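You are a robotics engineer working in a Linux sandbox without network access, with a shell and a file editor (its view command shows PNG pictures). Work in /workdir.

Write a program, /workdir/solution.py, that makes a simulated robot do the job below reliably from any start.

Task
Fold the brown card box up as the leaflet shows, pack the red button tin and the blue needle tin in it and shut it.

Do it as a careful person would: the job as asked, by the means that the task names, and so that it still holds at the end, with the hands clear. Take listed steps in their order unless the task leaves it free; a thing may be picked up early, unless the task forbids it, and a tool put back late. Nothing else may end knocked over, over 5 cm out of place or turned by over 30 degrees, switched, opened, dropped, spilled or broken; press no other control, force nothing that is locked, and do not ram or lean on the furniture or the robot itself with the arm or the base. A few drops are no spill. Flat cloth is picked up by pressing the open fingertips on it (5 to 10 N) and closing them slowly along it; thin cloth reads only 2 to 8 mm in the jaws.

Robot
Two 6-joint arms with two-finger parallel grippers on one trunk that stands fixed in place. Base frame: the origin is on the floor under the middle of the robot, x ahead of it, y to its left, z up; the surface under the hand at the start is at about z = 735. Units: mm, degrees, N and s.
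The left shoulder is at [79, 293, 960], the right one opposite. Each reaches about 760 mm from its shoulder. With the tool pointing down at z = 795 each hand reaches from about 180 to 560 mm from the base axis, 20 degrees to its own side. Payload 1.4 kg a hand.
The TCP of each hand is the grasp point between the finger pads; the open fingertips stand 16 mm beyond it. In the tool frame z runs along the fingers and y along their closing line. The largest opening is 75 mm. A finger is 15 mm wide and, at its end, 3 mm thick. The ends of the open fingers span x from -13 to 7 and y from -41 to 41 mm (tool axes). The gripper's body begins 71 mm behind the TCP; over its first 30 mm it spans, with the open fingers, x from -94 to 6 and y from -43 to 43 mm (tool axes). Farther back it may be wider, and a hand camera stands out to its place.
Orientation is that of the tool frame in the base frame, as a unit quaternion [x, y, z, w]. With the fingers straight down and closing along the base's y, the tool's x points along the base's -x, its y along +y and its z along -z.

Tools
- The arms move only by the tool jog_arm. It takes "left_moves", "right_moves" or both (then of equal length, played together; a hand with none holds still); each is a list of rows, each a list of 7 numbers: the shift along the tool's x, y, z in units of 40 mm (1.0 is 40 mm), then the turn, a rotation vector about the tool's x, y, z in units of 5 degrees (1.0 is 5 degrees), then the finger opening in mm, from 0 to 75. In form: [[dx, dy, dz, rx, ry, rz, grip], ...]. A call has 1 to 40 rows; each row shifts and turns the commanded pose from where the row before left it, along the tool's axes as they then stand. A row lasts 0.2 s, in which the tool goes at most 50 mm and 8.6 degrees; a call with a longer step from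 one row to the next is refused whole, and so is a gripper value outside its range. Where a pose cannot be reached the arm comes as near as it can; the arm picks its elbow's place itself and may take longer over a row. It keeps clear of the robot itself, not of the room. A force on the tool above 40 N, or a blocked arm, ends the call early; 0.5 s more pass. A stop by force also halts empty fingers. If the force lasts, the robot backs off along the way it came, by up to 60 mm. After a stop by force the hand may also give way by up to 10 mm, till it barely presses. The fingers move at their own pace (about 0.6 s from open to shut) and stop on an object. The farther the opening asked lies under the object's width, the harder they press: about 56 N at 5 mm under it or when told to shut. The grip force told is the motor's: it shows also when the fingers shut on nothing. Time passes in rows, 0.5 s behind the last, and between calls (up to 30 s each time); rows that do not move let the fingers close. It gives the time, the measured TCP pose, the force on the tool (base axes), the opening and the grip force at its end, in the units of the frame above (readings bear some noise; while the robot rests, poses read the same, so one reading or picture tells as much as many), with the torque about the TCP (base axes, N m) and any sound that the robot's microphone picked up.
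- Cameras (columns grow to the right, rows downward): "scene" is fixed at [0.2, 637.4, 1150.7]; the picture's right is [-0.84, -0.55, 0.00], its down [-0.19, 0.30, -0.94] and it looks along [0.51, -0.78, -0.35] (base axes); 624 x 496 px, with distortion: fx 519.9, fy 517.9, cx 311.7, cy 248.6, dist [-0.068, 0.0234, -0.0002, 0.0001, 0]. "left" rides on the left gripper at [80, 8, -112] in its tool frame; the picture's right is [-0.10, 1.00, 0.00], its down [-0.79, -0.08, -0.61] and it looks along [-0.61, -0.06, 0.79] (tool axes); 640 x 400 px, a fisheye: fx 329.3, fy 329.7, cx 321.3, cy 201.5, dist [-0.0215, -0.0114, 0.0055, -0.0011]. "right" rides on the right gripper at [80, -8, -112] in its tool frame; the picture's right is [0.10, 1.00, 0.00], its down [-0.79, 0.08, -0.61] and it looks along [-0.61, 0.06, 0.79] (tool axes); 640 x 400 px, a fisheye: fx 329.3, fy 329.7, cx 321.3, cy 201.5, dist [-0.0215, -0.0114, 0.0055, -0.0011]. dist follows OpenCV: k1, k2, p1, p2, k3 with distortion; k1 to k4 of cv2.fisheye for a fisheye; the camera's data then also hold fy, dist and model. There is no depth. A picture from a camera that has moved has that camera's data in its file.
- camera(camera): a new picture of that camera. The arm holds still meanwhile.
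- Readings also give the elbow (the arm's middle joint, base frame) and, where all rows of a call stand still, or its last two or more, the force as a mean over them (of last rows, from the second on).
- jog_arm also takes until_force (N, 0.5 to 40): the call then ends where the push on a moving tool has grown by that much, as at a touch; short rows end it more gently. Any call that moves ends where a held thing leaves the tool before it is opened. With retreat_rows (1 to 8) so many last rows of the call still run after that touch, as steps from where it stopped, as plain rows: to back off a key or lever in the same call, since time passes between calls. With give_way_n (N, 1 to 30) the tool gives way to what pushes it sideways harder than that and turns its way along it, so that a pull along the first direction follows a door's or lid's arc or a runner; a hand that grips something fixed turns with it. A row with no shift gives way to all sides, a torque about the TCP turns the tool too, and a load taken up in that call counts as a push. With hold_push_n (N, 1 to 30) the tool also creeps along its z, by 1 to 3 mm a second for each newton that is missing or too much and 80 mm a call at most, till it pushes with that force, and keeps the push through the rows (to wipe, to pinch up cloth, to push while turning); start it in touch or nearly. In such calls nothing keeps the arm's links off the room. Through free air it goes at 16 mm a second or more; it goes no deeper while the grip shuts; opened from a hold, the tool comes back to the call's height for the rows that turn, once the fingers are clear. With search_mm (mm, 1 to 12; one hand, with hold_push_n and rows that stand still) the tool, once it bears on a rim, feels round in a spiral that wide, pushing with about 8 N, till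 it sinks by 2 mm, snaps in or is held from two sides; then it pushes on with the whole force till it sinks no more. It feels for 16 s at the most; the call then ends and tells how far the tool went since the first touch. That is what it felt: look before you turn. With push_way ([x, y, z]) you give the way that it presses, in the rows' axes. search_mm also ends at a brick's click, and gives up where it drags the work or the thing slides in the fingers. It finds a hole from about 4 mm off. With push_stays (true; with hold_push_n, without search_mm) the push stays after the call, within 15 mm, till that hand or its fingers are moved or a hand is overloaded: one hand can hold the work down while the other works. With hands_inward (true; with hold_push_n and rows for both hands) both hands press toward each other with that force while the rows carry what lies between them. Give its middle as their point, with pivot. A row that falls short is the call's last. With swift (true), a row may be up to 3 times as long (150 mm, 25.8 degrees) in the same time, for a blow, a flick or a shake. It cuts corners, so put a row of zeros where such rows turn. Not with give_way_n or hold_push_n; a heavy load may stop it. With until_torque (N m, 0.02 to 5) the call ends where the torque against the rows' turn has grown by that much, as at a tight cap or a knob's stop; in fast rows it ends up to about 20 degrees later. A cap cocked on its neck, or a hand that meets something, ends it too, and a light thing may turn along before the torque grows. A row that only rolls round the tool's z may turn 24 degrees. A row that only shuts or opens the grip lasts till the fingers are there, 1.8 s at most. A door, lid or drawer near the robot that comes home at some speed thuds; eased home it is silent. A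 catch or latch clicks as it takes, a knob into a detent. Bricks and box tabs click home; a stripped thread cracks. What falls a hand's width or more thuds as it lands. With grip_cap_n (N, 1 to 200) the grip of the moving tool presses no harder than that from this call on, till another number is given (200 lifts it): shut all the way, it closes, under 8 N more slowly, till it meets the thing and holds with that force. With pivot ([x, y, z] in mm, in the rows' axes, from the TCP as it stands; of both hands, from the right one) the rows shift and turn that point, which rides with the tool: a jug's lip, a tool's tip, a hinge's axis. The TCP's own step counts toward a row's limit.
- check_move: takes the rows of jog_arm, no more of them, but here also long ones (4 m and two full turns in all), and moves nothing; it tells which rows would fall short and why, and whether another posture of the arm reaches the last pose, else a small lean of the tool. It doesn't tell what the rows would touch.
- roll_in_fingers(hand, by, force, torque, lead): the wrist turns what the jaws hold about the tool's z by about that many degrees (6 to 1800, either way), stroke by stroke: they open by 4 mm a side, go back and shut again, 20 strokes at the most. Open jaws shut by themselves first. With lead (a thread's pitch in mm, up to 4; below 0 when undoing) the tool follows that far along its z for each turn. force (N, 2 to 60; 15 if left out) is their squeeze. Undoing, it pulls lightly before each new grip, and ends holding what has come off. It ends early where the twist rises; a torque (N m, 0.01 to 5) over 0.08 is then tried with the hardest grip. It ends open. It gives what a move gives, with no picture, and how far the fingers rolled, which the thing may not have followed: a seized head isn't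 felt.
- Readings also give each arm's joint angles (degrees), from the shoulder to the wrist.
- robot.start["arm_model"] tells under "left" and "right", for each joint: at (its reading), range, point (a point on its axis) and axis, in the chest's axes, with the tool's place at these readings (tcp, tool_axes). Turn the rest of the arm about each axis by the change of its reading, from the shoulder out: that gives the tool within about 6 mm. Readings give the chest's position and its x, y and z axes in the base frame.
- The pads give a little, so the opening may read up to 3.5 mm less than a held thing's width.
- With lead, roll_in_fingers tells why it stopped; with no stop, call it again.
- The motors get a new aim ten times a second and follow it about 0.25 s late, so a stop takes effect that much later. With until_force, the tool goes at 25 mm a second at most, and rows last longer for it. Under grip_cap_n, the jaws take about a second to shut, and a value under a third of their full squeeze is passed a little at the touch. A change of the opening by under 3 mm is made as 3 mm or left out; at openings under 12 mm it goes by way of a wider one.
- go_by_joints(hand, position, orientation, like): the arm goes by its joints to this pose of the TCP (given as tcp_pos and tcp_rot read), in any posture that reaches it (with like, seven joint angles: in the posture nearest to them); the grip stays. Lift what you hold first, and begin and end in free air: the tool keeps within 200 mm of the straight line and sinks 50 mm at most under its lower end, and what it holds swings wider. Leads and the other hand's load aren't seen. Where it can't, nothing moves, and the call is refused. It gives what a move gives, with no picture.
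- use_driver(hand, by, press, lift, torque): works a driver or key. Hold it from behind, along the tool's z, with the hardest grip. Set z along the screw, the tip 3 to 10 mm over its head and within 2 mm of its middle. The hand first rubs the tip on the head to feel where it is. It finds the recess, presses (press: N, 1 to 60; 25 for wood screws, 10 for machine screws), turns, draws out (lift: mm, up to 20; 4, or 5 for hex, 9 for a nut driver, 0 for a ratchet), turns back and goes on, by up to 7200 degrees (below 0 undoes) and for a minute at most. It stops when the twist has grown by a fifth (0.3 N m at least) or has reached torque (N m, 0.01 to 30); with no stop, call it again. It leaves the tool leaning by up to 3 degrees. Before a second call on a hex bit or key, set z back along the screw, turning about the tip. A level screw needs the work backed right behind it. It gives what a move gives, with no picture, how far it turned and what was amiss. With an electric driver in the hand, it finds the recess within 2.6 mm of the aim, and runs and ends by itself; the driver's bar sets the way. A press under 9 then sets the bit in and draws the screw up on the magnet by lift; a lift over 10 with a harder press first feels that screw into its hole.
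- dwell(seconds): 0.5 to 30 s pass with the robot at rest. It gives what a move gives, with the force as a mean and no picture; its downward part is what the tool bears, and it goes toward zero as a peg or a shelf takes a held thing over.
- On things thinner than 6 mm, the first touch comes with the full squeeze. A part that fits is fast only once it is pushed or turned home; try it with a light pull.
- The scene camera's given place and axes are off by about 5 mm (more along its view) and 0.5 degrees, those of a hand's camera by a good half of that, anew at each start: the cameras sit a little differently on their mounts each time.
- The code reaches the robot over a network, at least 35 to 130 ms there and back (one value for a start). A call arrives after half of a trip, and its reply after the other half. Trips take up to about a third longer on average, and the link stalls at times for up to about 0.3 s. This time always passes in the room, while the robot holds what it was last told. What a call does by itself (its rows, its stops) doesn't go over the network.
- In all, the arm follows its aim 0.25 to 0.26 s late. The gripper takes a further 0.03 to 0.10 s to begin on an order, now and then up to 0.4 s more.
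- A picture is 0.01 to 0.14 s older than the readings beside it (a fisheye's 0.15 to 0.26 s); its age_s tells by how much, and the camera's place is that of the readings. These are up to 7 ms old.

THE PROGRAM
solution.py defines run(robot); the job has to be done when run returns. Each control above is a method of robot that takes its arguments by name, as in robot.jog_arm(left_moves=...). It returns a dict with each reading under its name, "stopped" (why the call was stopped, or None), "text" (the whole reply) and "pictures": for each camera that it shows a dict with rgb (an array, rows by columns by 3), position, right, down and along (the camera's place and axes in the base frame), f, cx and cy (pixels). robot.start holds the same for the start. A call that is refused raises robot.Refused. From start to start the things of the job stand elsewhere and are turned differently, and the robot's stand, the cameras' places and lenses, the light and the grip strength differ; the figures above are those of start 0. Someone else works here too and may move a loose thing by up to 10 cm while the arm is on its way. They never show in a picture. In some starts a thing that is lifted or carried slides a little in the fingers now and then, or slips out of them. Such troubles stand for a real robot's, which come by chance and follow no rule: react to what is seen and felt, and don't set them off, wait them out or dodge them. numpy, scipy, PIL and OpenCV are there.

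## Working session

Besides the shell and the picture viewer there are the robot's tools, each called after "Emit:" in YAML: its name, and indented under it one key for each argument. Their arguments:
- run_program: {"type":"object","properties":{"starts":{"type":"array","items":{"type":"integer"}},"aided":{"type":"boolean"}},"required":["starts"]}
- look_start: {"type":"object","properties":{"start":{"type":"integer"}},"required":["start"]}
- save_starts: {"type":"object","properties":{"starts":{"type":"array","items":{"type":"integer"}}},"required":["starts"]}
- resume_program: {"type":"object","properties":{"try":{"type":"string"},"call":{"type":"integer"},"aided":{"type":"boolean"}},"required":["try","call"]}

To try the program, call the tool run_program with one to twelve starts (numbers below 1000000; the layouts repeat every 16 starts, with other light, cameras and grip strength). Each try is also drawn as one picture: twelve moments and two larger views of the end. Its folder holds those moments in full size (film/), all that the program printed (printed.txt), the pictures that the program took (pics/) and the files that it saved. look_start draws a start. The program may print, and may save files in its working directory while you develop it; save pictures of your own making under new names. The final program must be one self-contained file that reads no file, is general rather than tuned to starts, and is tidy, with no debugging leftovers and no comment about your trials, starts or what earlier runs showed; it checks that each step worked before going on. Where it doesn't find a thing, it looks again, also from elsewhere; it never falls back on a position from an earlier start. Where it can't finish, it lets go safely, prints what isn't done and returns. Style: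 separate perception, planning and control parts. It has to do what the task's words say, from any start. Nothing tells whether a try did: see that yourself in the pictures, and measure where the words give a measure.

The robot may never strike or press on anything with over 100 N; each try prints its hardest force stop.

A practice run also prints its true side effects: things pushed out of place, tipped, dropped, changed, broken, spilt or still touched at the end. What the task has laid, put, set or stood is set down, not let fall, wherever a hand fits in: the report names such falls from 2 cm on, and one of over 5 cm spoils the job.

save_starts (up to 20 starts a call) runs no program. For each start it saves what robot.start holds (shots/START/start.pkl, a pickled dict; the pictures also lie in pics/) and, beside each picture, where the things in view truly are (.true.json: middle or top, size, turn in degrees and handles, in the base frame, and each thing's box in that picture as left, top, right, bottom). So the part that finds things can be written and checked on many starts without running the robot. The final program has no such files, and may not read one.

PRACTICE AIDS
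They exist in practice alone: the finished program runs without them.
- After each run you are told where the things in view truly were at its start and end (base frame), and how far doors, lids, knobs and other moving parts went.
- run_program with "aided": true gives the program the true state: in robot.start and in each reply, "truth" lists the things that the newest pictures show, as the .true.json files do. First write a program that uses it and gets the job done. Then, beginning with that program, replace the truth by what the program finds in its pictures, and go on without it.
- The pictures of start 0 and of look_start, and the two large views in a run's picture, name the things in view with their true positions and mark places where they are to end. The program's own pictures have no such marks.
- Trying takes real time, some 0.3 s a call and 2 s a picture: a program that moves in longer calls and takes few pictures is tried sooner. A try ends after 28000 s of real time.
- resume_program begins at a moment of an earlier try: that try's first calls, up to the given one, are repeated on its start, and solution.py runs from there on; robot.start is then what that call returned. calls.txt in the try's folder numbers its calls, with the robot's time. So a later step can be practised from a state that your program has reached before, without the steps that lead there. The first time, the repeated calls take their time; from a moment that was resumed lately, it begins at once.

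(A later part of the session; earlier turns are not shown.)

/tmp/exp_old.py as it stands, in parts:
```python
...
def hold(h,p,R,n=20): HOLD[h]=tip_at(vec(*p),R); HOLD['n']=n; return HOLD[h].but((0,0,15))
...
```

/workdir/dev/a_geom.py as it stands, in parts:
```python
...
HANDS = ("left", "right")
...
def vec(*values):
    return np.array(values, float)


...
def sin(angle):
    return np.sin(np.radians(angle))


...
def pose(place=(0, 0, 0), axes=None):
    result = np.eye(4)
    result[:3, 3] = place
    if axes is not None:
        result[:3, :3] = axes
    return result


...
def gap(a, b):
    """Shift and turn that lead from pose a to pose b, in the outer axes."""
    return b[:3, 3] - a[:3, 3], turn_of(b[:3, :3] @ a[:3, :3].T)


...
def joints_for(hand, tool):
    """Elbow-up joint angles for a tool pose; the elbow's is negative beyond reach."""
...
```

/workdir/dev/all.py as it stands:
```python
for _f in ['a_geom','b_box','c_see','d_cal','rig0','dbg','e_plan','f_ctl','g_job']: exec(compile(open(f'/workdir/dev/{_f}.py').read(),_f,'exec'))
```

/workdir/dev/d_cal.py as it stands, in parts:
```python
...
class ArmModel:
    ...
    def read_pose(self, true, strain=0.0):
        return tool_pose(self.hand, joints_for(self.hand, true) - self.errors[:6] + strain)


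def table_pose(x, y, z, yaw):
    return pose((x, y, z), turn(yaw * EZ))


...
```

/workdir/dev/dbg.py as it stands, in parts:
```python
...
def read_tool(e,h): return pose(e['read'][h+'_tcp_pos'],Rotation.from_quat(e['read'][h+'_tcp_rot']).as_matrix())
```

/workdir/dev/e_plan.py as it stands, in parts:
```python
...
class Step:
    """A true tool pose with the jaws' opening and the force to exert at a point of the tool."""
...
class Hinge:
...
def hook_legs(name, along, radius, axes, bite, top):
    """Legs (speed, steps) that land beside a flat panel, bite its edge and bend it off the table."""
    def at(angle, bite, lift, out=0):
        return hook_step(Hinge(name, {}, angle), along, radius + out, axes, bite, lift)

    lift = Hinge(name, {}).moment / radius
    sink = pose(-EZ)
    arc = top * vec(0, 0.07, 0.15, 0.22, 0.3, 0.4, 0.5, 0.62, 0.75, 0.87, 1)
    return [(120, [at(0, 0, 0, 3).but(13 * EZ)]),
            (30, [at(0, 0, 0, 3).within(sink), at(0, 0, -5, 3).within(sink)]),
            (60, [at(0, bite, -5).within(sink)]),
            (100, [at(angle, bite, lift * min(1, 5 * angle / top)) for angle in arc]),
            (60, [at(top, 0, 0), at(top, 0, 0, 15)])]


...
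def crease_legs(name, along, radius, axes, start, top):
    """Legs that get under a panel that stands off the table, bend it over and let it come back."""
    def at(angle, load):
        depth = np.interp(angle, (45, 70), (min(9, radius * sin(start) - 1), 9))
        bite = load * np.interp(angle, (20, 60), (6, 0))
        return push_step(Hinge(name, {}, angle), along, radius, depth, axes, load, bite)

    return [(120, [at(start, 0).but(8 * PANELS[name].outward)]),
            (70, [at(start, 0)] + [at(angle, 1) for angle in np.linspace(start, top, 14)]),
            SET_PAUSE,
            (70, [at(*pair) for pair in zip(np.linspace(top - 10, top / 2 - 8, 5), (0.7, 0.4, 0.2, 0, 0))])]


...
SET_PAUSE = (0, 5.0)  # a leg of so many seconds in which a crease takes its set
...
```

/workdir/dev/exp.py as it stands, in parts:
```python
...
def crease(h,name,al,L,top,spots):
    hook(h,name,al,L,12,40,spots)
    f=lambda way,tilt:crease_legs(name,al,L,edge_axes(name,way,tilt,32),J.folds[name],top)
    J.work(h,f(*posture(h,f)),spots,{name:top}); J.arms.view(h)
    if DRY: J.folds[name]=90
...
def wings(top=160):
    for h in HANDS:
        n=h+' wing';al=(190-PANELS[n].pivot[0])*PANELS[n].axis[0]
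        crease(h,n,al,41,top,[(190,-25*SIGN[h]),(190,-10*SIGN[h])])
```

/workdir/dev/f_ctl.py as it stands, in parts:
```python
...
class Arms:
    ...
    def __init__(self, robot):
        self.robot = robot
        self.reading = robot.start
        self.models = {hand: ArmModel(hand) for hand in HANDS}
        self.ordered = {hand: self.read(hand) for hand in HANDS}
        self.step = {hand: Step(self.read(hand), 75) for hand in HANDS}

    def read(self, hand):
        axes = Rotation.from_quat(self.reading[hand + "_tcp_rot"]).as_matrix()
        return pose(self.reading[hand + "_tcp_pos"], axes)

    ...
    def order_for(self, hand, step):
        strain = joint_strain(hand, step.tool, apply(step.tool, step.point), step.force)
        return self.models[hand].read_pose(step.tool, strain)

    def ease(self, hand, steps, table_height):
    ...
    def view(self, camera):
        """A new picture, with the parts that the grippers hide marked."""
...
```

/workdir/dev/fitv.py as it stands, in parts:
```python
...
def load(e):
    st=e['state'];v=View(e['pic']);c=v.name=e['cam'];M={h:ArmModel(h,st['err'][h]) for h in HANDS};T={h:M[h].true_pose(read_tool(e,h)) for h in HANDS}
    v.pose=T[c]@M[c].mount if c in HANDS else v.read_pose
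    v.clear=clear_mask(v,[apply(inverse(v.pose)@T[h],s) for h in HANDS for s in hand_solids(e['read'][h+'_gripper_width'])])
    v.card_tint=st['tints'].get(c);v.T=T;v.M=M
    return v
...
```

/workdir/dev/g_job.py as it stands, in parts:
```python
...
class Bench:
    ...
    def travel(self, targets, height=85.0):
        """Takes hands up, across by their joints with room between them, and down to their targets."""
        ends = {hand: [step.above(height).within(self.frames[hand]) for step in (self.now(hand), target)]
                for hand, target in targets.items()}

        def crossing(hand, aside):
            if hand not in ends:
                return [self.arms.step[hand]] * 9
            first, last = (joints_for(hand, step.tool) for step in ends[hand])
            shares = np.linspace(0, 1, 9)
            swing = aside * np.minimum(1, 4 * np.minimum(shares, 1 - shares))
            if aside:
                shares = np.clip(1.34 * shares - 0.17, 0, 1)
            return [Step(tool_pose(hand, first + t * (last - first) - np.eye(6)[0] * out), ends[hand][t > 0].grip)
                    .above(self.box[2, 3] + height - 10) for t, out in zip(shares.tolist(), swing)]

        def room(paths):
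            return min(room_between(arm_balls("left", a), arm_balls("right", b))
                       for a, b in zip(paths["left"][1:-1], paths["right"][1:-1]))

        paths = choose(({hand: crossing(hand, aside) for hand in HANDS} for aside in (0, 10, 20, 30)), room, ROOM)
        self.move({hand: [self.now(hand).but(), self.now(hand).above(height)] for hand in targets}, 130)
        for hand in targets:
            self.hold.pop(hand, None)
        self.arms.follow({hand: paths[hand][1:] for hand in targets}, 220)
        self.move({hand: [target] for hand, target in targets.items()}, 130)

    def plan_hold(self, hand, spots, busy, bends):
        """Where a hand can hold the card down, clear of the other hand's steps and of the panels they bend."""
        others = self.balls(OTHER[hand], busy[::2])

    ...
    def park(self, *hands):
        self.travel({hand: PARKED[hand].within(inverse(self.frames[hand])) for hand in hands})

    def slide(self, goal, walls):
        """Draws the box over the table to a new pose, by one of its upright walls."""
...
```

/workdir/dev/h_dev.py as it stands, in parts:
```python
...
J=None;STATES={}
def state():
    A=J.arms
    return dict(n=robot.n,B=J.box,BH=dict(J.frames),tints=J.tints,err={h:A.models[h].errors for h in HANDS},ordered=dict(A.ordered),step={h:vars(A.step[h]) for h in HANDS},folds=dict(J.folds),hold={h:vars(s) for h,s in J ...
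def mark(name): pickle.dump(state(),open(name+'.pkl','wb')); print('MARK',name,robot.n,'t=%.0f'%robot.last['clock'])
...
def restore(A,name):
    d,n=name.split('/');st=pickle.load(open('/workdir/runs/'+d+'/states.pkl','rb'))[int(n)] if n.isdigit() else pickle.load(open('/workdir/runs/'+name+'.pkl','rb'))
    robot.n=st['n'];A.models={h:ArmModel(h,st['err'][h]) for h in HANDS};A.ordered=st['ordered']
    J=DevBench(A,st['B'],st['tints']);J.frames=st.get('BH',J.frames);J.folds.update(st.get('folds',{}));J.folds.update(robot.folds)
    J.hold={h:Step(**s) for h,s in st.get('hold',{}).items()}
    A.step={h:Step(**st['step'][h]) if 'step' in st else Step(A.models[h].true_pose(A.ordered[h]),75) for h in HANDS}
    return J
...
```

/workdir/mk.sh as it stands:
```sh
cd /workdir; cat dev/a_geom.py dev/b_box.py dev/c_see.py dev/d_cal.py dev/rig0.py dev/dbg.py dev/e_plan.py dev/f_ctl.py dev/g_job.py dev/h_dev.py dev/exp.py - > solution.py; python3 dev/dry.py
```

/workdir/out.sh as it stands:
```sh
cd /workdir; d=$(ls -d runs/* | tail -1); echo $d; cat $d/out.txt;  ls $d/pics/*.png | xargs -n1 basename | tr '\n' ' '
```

Emit:
resume_program:
  try: "029_start1"
  call: 146
  aided: true

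```text
start 1: the program ran to its end; ended at 397 s after 81 calls; force stops 0; side effects: kit box lid is still touched; picture: runs/030_start1/film.png
truly, at the start (base frame, mm): brown card box middle [425.0, -14.0, 736.0], turned -98.0 degrees; red button tin middle [391.0, 259.0, 744.0], turned -91.0 degrees; brown card box inside top [427.0, -14.0, 738.0], turned -98.0 degrees; blue needle tin middle [417.0, -256.0, 744.0], turned -70.0 degrees; small orange t-shirt middle [601.0, 568.0, 766.0], its own corners (two of the hem, then the upper outer ends) [[569.0, 557.0, 744.0], [595.0, 550.0, 736.0], [659.0, 482.0, 736.0], [574.0, 668.0, 737.0]], the middle of its top edge [645.0, 585.0, 737.0], 21% lying open; brown card box left front ear middle [337.0, 100.0, 736.0], turned to -0.0 degrees (shut 90.0, open 0.0); brown card box right front ear middle [310.0, -101.0, 736.0], turned to -0.0 degrees (shut 90.0, open 0.0); small folded t-shirt middle [408.0, 827.0, 766.0], turned -89.0 degrees
truly, at the end (base frame, mm): brown card box middle [407.0, 73.0, 737.0], turned -158.0 degrees; red button tin middle [391.0, 259.0, 744.0], turned -91.0 degrees; brown card box inside top [407.0, 71.0, 738.0], turned -158.0 degrees; blue needle tin middle [417.0, -256.0, 744.0], turned -70.0 degrees; brown card box lid flap middle [505.0, -173.0, 756.0], turned to 100.1 degrees (shut 90.0, open 0.0); brown card box back wall middle [444.0, -21.0, 736.0], turned to -0.0 degrees (shut 90.0, open 0.0); brown card box lid middle [480.0, -110.0, 736.0], turned to 0.0 degrees (shut 90.0, open 0.0); brown card box right back ear middle [390.0, -19.0, 761.0], turned to 77.9 degrees (shut 90.0, open 0.0); brown card box left back ear middle [483.0, 17.0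, 761.0], turned to 74.5 degrees (shut 90.0, open 0.0); brown card box right lid wing middle [411.0, -141.0, 755.0], turned to 80.8 degrees (shut 90.0, open 0.0); brown card box left lid wing middle [565.0, -80.0, 738.0], turned to 4.8 degrees (shut 90.0, open 0.0); brown card box right side middle [336.0, 45.0, 761.0], turned to 90.0 degrees (shut 90.0, open 0.0); brown card box left side middle [478.0, 101.0, 761.0], turned to 90.0 degrees (shut 90.0, open 0.0); brown card box inner wall middle [381.0, 138.0, 762.0], turned to 93.8 degrees (shut 90.0, open 0.0); brown card box wall top middle [380.0, 141.0, 786.0], turned to 85.3 degrees (shut 90.0, open 0.0); brown card box front wall middle [378.0, 144.0, 761.0], turned to 89.4 degrees (shut 90.0, open 0.0)
truly, parts that move: brown card box left front ear turns from 90 (shut) to 0 (open) degrees: -0 at the start, -0 to 90 on the way, 89.6 at the end; brown card box right front ear turns from 90 (shut) to 0 (open) degrees: -0 at the start, -0 to 90 on the way, 89.6 at the end; brown card box back wall turns from 90 (shut) to 0 (open) degrees: 0 at the start, -1.1 to 0.8 on the way, -0 at the end; brown card box right back ear turns from 90 (shut) to 0 (open) degrees: 78 at the start, 77.9 to 78 on the way, 77.9 at the end; brown card box left back ear turns from 90 (shut) to 0 (open) degrees: 74.6 at the start, 74.5 to 74.6 on the way, 74.5 at the end; brown card box right side turns from 90 (shut) to 0 (open) degrees: 81.6 at the start, 79.5 to 90 on the way, 90 at the end; brown card box left side turns from 90 (shut) to 0 (open) degrees: 83.1 at the start, 80.2 to 90.1 on the way, 90 at the end; brown card box inner wall turns from 90 (shut) to 0 (open) degrees: 0.4 at the start, 0.4 to 111.8 on the way, 93.8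 at the end
```

```bash
cd /workdir; sh out.sh | grep -v 'posture\|plan'
```

```text
runs/030_start1
150 l [-73.4 -2.2 51.3] e[-1.4 -2.2 1.3] F[-2 -1 24] <435 10 736 y-53 t0> front=90 inner=94 lbe=75 lfe=90 ls=90 rbe=78 rfe=90 rs=90 top=85
152 l [-72.4 -1.1 58.4] e[-0.4 -1.1 -1.6] F[ 4 2 -2] 
   locate 156 left [-0.6  1.6  3.4  0.5] n=76/155
157 l [-1.3 74.8 25.4] e[-1.3 -1.7 -0.6] F[-1 -1 0] w2.5/22.2N <434 9 737 y-53 t0>
158 l [-113.8 -31.2 35. ] e[-2.9 -1.5 -1.4] F[ 5 1 -2] w2.5/22.3N <348 9 745 y2 t1>
159 l [-112.9 -31.2 32.7] e[-2. -1.5 0.3] F[0 1 2] <348 9 737 y2 t0>
   locate 161 left [-1.9  4.9 -4.4 -0.6] n=110/175
MARK slid 161 t=282
   locate 165 right [ 3.8  7.6 -6.1 -1.2] n=67/67
   locate 167 left [ 4.2 -0.8 -2.   0.6] n=75/75
168 l [187.4 115.9 -1.8] e[-2.6 0.5 0.2] F[-1 1 5] <349 10 737 y2 t0>
169 l [185.5 105.1 -1.4] e[-4.5 -1.9 0.6] F[-7 14 6] 
170 l [186.2 101.7 16.3] e[-3.8 2.4 -5.8] F[-2 13 -2] lw=23
171 l [190.3 113.9 33.8] e[ 0.3 -1. -1.4] F[ 8 -3 -1] lw=6
   locate 176 left [-0.3 -0.7 -2.   0.3] n=78/78
177 l [185. 44.1 9. ] e[-5. 2.1 -3.9] F[-4 2 2] 
179 l [189.9 83.8 28.5] e[-0.1 -1. -1.1] F[ 6 -1 -1] 
   locate 184 left [ 1.6 -0.1 -0.1 -0.1] n=64/67
   locate 186 right [ 4.2 -0.   0.4  0.1] n=78/78
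187 r [ 185.7 -116.6 -3. ] e[-4.3 -1.2 -1. ] F[-6 -3 5] <352 10 737 y2 t0>
188 r [ 184.4 -103.9 -2.3] e[-5.6 3.1 -0.3] F[ -8 -14 5] 
189 r [ 185. -100.3 16. ] e[-5. -1. -6.1] F[ -6 -15 -1] rw=25
190 r [ 186.6 -116.6 32.5] e[-3.4 -1.7 -2.8] F[-5 -3 0] rw=6
   locate 195 right [-1.  -0.7 -0.5 -0.2] n=71/71
196 r [186.5 -56.4 7.9] e[ -3.5 -14.4 -5.1] F[-2 -8 7] rw=137
198 r [186.6 -86.3 26.3] e[-3.4 -1.4 -3.3] F[ 2 1 -2] rw=81
MARK wings 199 t=346
   locate 203 left [ 0.6  1.7  2.8 -0.9] n=106/156
204 l [-1.3 76.2 26.1] e[-1.3 -0.3 0.1] F[0 0 0] w2.5/14.7N <353 11 736 y2 t0>
205 l [127. 89.6 35. ] e[ 0.4 -1.3 0.6] F[-4 2 0] w2.5/14.3N <406 75 744 y-68 t1>
206 l [126.4 90. 32.3] e[-0.2 -1. 1.9] F[-2 1 0] <406 75 737 y-68 t0>
   locate 208 left [ 0.9  2.6 -2.6  0.2] n=91/166
MARK slid2 208 t=362
   locate 212 left [ 5.  -2.8 -1.7 -0. ] n=82/120
   locate 214 right [ 8.1  0.  -5.6  0.5] n=74/78
215 r [308.6 -4.3 -1.9] e[-0.4 -4.3 0.1] F[-1 -5 7] <407 73 737 y-68 t0>
216 r [297.8 -3.8 -1.8] e[-2.8 -3.8 0.2] F[13 3 8] 
217 r [294.7 -3.7 15.4] e[ 0.9 -3.7 -4.4] F[12 -2 1] flap=23
218 r [309.1 -3.1 29.3] e[-0.2 -3.1 -3.7] F[ 0 -2 -1] flap=7
   locate 223 right [ 0.  -1.  -1.6  0.2] n=100/114
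224 r [241.3 -4.9 6.1] e[ 0.5 -4.9 -1.3] F[0 0 6] flap=170
226 r [278.6 -2.5 25.9] e[ 0. -2.5 -1.3] F[-2 -5 1] flap=100
MARK flap 227 t=397
181_scene.png 192_left.png 198_left.png 202_right.png 204_left.png 210_left.png 214_left.png 219_left.png 223_left.png 225_right.png 231_right.png 235_right.png 239_right.png 244_left.png 249_left.png 254_left.png 256_right.png 261_right.png 265_right.png 270_right.png 
```

```bash
cd /workdir
cat > /tmp/a.py <<'E'
exec(open('/workdir/dev/all.py').read())
np.set_printoptions(precision=2)
for e in pickle.load(open('runs/030_start1/log.pkl','rb')):
    h=e['cam'];o=e['state']['ordered'][h];r=read_tool(e,h)
    print(e['n'],h[0],np.round(joints_for(h,r)).astype(int),joints_for(h,r)-joints_for(h,o),np.round(r[:3,3]-o[:3,3],1))
E
python3 /tmp/a.py
```

```text
156 l [ 29  55  59  53  84 -21] [ 0.28 -0.2   0.09  0.13  0.62  0.44] [-1.  -0.5  1.2]
161 l [ 37  23 108  38  99  40] [ 0.3   0.12  0.31 -0.32  0.23 -0.12] [-1.4 -0.4 -2. ]
165 r [23 50 90  3 80 67] [-0.18 -0.52  0.87 -0.42  0.05 -0.43] [-1.2 -2.7  0.5]
167 l [20 59 64 40 87 26] [ 0.27 -0.08 -0.3   0.45  0.76  0.19] [-0.1 -0.4  1.5]
172 l [20 58 61 43 86 26] [ 0.12  0.02  0.31 -0.56  0.16  0.23] [ 0.3 -1.  -1.4]
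176 l [ 7 57 80 21 62 22] [ 0.2  -0.59  0.13  0.34  0.    0.02] [-0.5 -1.7  4. ]
180 l [12 55 78 23 64 27] [ 0.28 -0.    0.1  -0.17  0.62  0.38] [-0.1 -1.2 -1. ]
184 l [20 51 92  4 79 67] [ 0.11 -0.23  0.27  0.07  0.07 -0.32] [-1.6 -0.2  0.3]
186 r [24 60 61 39 88 29] [-0.08 -0.62  1.16 -0.51 -0.13  0.12] [-1.8 -1.2  0.3]
191 r [24 60 57 43 88 28] [-0.05 -0.7   1.99 -1.09 -0.11 -0.15] [-3.3 -1.8 -2.9]
195 r [12 58 77 20 64 24] [ 0.   -0.52  0.9  -0.47  0.12 -0.15] [-1.6 -0.7  0.4]
199 r [16 56 75 22 66 29] [-0.05 -0.12  0.98 -0.42  0.07  0.13] [-3.2 -1.5 -3.4]
203 l [ 36  25 110  33  99  40] [ 0.35 -0.38  0.19  0.13  0.01  0.38] [-2.  -1.5  1.5]
208 l [ 25  45  74  52  79 -40] [ 0.2   0.38 -0.19  0.09  0.31  0.1 ] [-0.5 -0.6 -2.1]
212 l [ 40  51  86  21  99 103] [ 0.07 -0.37  0.57 -0.39 -0.02 -0.4 ] [-1.4  0.1  0.8]
214 r [12 47 85 32 79 -2] [-0.3  -0.56  0.8  -0.35 -0.03 -0.22] [-1.  -2.8  1. ]
219 r [11 47 83 35 79 -3] [-0.14 -0.19  1.28 -0.99 -0.25 -0.12] [-2.9 -1.  -3.7]
223 r [ -2  64  64  47  57 -14] [-0.07 -0.66  1.52 -0.89  0.19 -0.34] [-2.6 -1.2 -1.1]
227 r [ 2 57 72 43 57 -9] [-0.15 -0.68  1.7  -1.28 -0.09  0.04] [-2.3 -1.1 -1.3]
```

```bash
cd /workdir; python3 - <<'E'
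s=open('/workdir/dev/e_plan.py').read()
s=s.replace('''    arc = top * vec(0, 0.07, 0.15, 0.22, 0.3, 0.4, 0.5, 0.62, 0.75, 0.87, 1)
''','''    arc = [0, 3, 6, 9, 12, 16, *range(20, top + 1, 5)]
''').replace("[at(angle, bite, lift * min(1, 5 * angle / top)) for angle in arc]","[at(angle, np.interp(angle, (30, 60), (bite, 5)), lift * min(1, angle / 8)) for angle in arc]")
s=s.replace("(min(9, radius * sin(start) - 1), 9))\n        bite","(min(10, radius * sin(start) - 1), 10))\n        bite")
s=s.replace("(70, [at(start, 0)] + [at(angle, 1) for angle in np.linspace(start, top, 14)]),\n            SET_PAUSE,\n            (70, [at(*pair) for pair in zip(np.linspace(top - 10, top / 2 - 8","(70, [at(start, 0)] + [at(angle, 1.3) for angle in np.linspace(start, top, 14)]),\n            SET_PAUSE,\n            (70, [at(*pair) for pair in zip(np.linspace(top - 10, top / 2 - 8")
open('/workdir/dev/e_plan.py','w').write(s)
s=open('/workdir/dev/f_ctl.py').read()
s=s.replace('''        return self.models[hand].read_pose(step.tool, strain)
''','''        return pose(self.sag[hand]) @ self.models[hand].read_pose(step.tool, strain)

    def learn_sag(self, hand):
        """Notes how far a hand in free air has come to rest from where it was ordered."""
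        self.sag[hand] += 0.3 * (np.clip(gap(self.read(hand), self.ordered[hand])[0], -12, 12) - self.sag[hand])
''').replace("        self.step = {hand: Step(self.read","        self.sag = {hand: np.zeros(3) for hand in HANDS}\n        self.step = {hand: Step(self.read")
open('/workdir/dev/f_ctl.py','w').write(s)
s=open('/workdir/dev/g_job.py').read()
s=s.replace('''            self.hold.pop(hand, None)
''','''            self.hold.pop(hand, None)
            self.arms.learn_sag(hand)
''').replace('''targets.items()}, 130)

''','''targets.items()}, 130)
        for hand in targets:
            self.arms.learn_sag(hand)

''')
open('/workdir/dev/g_job.py','w').write(s)
s=open('/workdir/dev/h_dev.py').read()
s=s.replace("ordered=dict(A.ordered),","ordered=dict(A.ordered),sag={h:A.sag[h].copy() for h in HANDS},").replace("A.ordered=st['ordered']","A.ordered=st['ordered'];A.sag=st.get('sag',A.sag)")
open('/workdir/dev/h_dev.py','w').write(s)
E
sed -i 's/hook(h,name,al,L,12,40,spots)/hook(h,name,al,L,12,60,spots)/' dev/exp.py
sh mk.sh <<'E' | grep -v 'posture\|plan'
RESUME='030_start1/slid'
def main():
    wings(165);mark('wings')
    J.slide(table_pose(400,60,736.5,-65),['left side','right side']); mark('slid2')
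    crease('right','flap',0,37.5,174,[(185,0),(160,0)]);mark('flap')
    J.park(*HANDS);[J.arms.view(c) for c in ('left','right','scene')];mark('parked')
E
```

```text
MARK wings 194 t=63
MARK slid2 201 t=75
  MARGIN 211 right [  3.1  70.9  13.9  78.3  61.7 -16.8]
MARK flap 218 t=107
MARK parked 224 t=113
```

Emit:
resume_program:
  try: "030_start1"
  call: 161
  aided: true

```text
start 1: the program ran to its end; ended at 405 s after 72 calls; force stops 0; side effects: none; picture: runs/031_start1/film.png
truly, at the start (base frame, mm): brown card box middle [425.0, -14.0, 736.0], turned -98.0 degrees; red button tin middle [391.0, 259.0, 744.0], turned -91.0 degrees; brown card box inside top [427.0, -14.0, 738.0], turned -98.0 degrees; blue needle tin middle [417.0, -256.0, 744.0], turned -70.0 degrees; small orange t-shirt middle [601.0, 568.0, 766.0], its own corners (two of the hem, then the upper outer ends) [[569.0, 557.0, 744.0], [595.0, 550.0, 736.0], [659.0, 482.0, 736.0], [574.0, 668.0, 737.0]], the middle of its top edge [645.0, 585.0, 737.0], 21% lying open; brown card box left front ear middle [337.0, 100.0, 736.0], turned to -0.0 degrees (shut 90.0, open 0.0); brown card box right front ear middle [310.0, -101.0, 736.0], turned to -0.0 degrees (shut 90.0, open 0.0); small folded t-shirt middle [408.0, 827.0, 766.0], turned -89.0 degrees
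truly, at the end (base frame, mm): brown card box middle [406.0, 68.0, 737.0], turned -153.0 degrees; red button tin middle [391.0, 259.0, 744.0], turned -91.0 degrees; brown card box inside top [407.0, 67.0, 738.0], turned -153.0 degrees; blue needle tin middle [417.0, -256.0, 744.0], turned -70.0 degrees; brown card box wall top middle [373.0, 134.0, 786.0], turned to 85.3 degrees (shut 90.0, open 0.0); brown card box front wall middle [372.0, 137.0, 761.0], turned to 89.4 degrees (shut 90.0, open 0.0); brown card box inner wall middle [375.0, 130.0, 762.0], turned to 93.8 degrees (shut 90.0, open 0.0); brown card box right lid wing middle [415.0, -152.0, 740.0], turned to 9.5 degrees (shut 90.0, open 0.0); brown card box lid flap middle [524.0, -169.0, 756.0], turned to 101.1 degrees (shut 90.0, open 0.0); brown card box left side middle [474.0, 102.0, 761.0], turned to 90.0 degrees (shut 90.0, open 0.0); brown card box lid middle [494.0, -108.0, 736.0], turned to 0.0 degrees (shut 90.0, open 0.0); brown card box right side middle [338.0, 34.0, 761.0], turned to 90.0 degrees (shut 90.0, open 0.0); brown card box right back ear middle [397.0, -25.0, 761.0], turned to 77.7 degrees (shut 90.0, open 0.0); brown card box back wall middle [451.0, -23.0, 737.0], turned to -0.0 degrees (shut 90.0, open 0.0); brown card box left back ear middle [487.0, 18.0, 761.0], turned to 74.4 degrees (shut 90.0, open 0.0); brown card box left lid wing middle [577.0, -71.0, 740.0], turned to 9.5 degrees (shut 90.0, open 0.0)
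truly, parts that move: brown card box left front ear turns from 90 (shut) to 0 (open) degrees: -0 at the start, -0 to 90 on the way, 89.6 at the end; brown card box right front ear turns from 90 (shut) to 0 (open) degrees: -0 at the start, -0 to 90 on the way, 89.6 at the end; brown card box back wall turns from 90 (shut) to 0 (open) degrees: 0 at the start, -1.1 to 0 on the way, -0 at the end; brown card box right back ear turns from 90 (shut) to 0 (open) degrees: 78 at the start, 77.7 to 78 on the way, 77.7 at the end; brown card box left back ear turns from 90 (shut) to 0 (open) degrees: 74.6 at the start, 74.4 to 74.6 on the way, 74.4 at the end; brown card box wall top turns from 90 (shut) to 0 (open) degrees: 77.3 at the start, 77.3 to 85.3 on the way, 85.3 at the end; brown card box inner wall turns from 90 (shut) to 0 (open) degrees: 101.7 at the start, 93.8 to 101.7 on the way, 93.8 at the end; brown card box front wall turns from 90 (shut) to 0 (open) degrees: 89.6 at the start, 89.4 to 90.5 on the way, 89.4 at the end
```

```bash
cd /workdir; sh out.sh | grep -v 'posture\|plan\|locate'
```

```text
runs/031_start1
168 l [187.8 115.5 -1.9] e[-2.2 0.1 0.1] F[-2 1 5] <349 10 737 y2 t0> front=89 inner=94 lbe=75 ls=90 rbe=78 rs=90 top=85
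169 l [186. 104.7 -1.7] e[-4. -2.3 0.3] F[-7 14 6] 
170 l [192.6 71. 34.1] e[ 2.6 -20.7 1.1] F[ 3 -1 1] lw=8
171 l [190. 98.6 45.9] e[ 0. -1.7 -2.1] F[ 5 -2 -1] 
177 l [184.8 47. 3.6] e[-5.2 5. -6.5] F[-6 2 3] 
179 l [190.4 84. 26.5] e[ 0.4 0.5 -2.7] F[ 5 0 -2] 
187 r [ 188.3 -115.5 -2.6] e[-1.7 -0.1 -0.6] F[-3 -1 3] 
188 r [ 186.5 -104.1 -2.3] e[-3.5 2.9 -0.3] F[ -6 -14 4] 
189 r [190.9 -71.7 32.1] e[ 0.9 19.9 -0.9] F[-3 -3 0] rw=8
190 r [190.1 -99.8 45.7] e[ 0.1 0.4 -2.3] F[ 7 4 -2] 
196 r [184.7 -47.2 3.7] e[-5.3 -5.2 -6.4] F[-6 -3 2] rw=10
198 r [188.6 -83.9 27.3] e[-1.4 -0.4 -1.8] F[-3 -1 -1] 
MARK wings 199 t=348
204 l [ 0.2 77. 26.2] e[0.2 0.5 0.2] F[1 0 4] w2.5/14.4N <349 13 736 y2 t0> lfe=90
205 l [127.5 87.3 34.9] e[1.3 0.2 0.7] F[-5 2 1] w2.5/15.5N <405 69 743 y-63 t1>
206 l [126.8 87.3 32. ] e[0.6 0.2 1.8] F[-4 3 1] <405 70 737 y-63 t0>
MARK slid2 208 t=363
215 r [307.5 -3.3 -1.7] e[-1.5 -3.3 0.3] F[1 0 3] <405 69 737 y-63 t0>
216 r [297.9 -3.8 -1.9] e[-2.7 -3.8 0.1] F[12 -2 1] 
217 r [290. -2.2 27.8] e[ 3. -2.2 -2.2] F[8 0 1] flap=45
218 r [295.1 -1.2 43. ] e[-0.5 -1.2 -2. ] F[-1 -1 -2] flap=18
224 r [238.8 -4.3 5.2] e[-2.6 -4.3 -0.2] F[-5 -7 5] flap=172
226 r [276.1 0.6 28.4] e[-1.2 0.6 1.9] F[-1 0 0] flap=101
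MARK flap 227 t=398
MARK parked 233 t=405
200_left.png 204_right.png 206_left.png 212_left.png 216_left.png 221_left.png 225_left.png 227_right.png 233_right.png 237_right.png 242_right.png 246_left.png 251_left.png 256_left.png 258_right.png 263_right.png 267_right.png 272_right.png 276_left.png 277_right.png 278_scene.png 
```

```bash
cd /workdir; ls dev runs | head -100; wc -l dev/*.py; cat dev/mk.sh; cat dev/out.sh
```

```text
dev:
a_geom.py
all.py
b_box.py
base0.py
c_see.py
cal.pkl
clear.py
d_cal.py
dbg.py
dry.py
e_plan.py
exp.py
f_ctl.py
fake.py
fitv.py
g_job.py
h_dev.py
mont.py
ov.py
pre.py
rect.npy
rect0.py
rig0.py
t1.py
t10.py
t2.py
t3.py
t4.py
t5.py
t6.py
t7.py
t8.py
t9.py
t_kin.py

runs:
002_start0
003_start5
003_start9
004_start1
005_start1
006_start1
007_start1
008_start1
009_start1
010_start1
011_start1
012_start1
013_start1
014_start1
015_start1
016_start1
017_start1
018_start1
019_start1
020_start1
021_start1
022_start1
023_start1
024_start1
025_start1
026_start1
027_start1
028_start1
029_start1
030_start1
031_start1
  157 dev/a_geom.py
    1 dev/all.py
  103 dev/b_box.py
   32 dev/base0.py
  236 dev/c_see.py
   28 dev/clear.py
   75 dev/d_cal.py
   29 dev/dbg.py
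   23 dev/dry.py
  244 dev/e_plan.py
   39 dev/exp.py
  132 dev/f_ctl.py
    4 dev/fake.py
   17 dev/fitv.py
  138 dev/g_job.py
   64 dev/h_dev.py
   13 dev/mont.py
   10 dev/ov.py
   56 dev/pre.py
   34 dev/rect0.py
   18 dev/rig0.py
   21 dev/t1.py
   19 dev/t10.py
   18 dev/t2.py
   22 dev/t3.py
   24 dev/t4.py
   12 dev/t5.py
   19 dev/t6.py
   14 dev/t7.py
   11 dev/t8.py
   16 dev/t9.py
   10 dev/t_kin.py
 1639 totalcat: dev/mk.sh: No such file or directory
cat: dev/out.sh: No such file or directory
```

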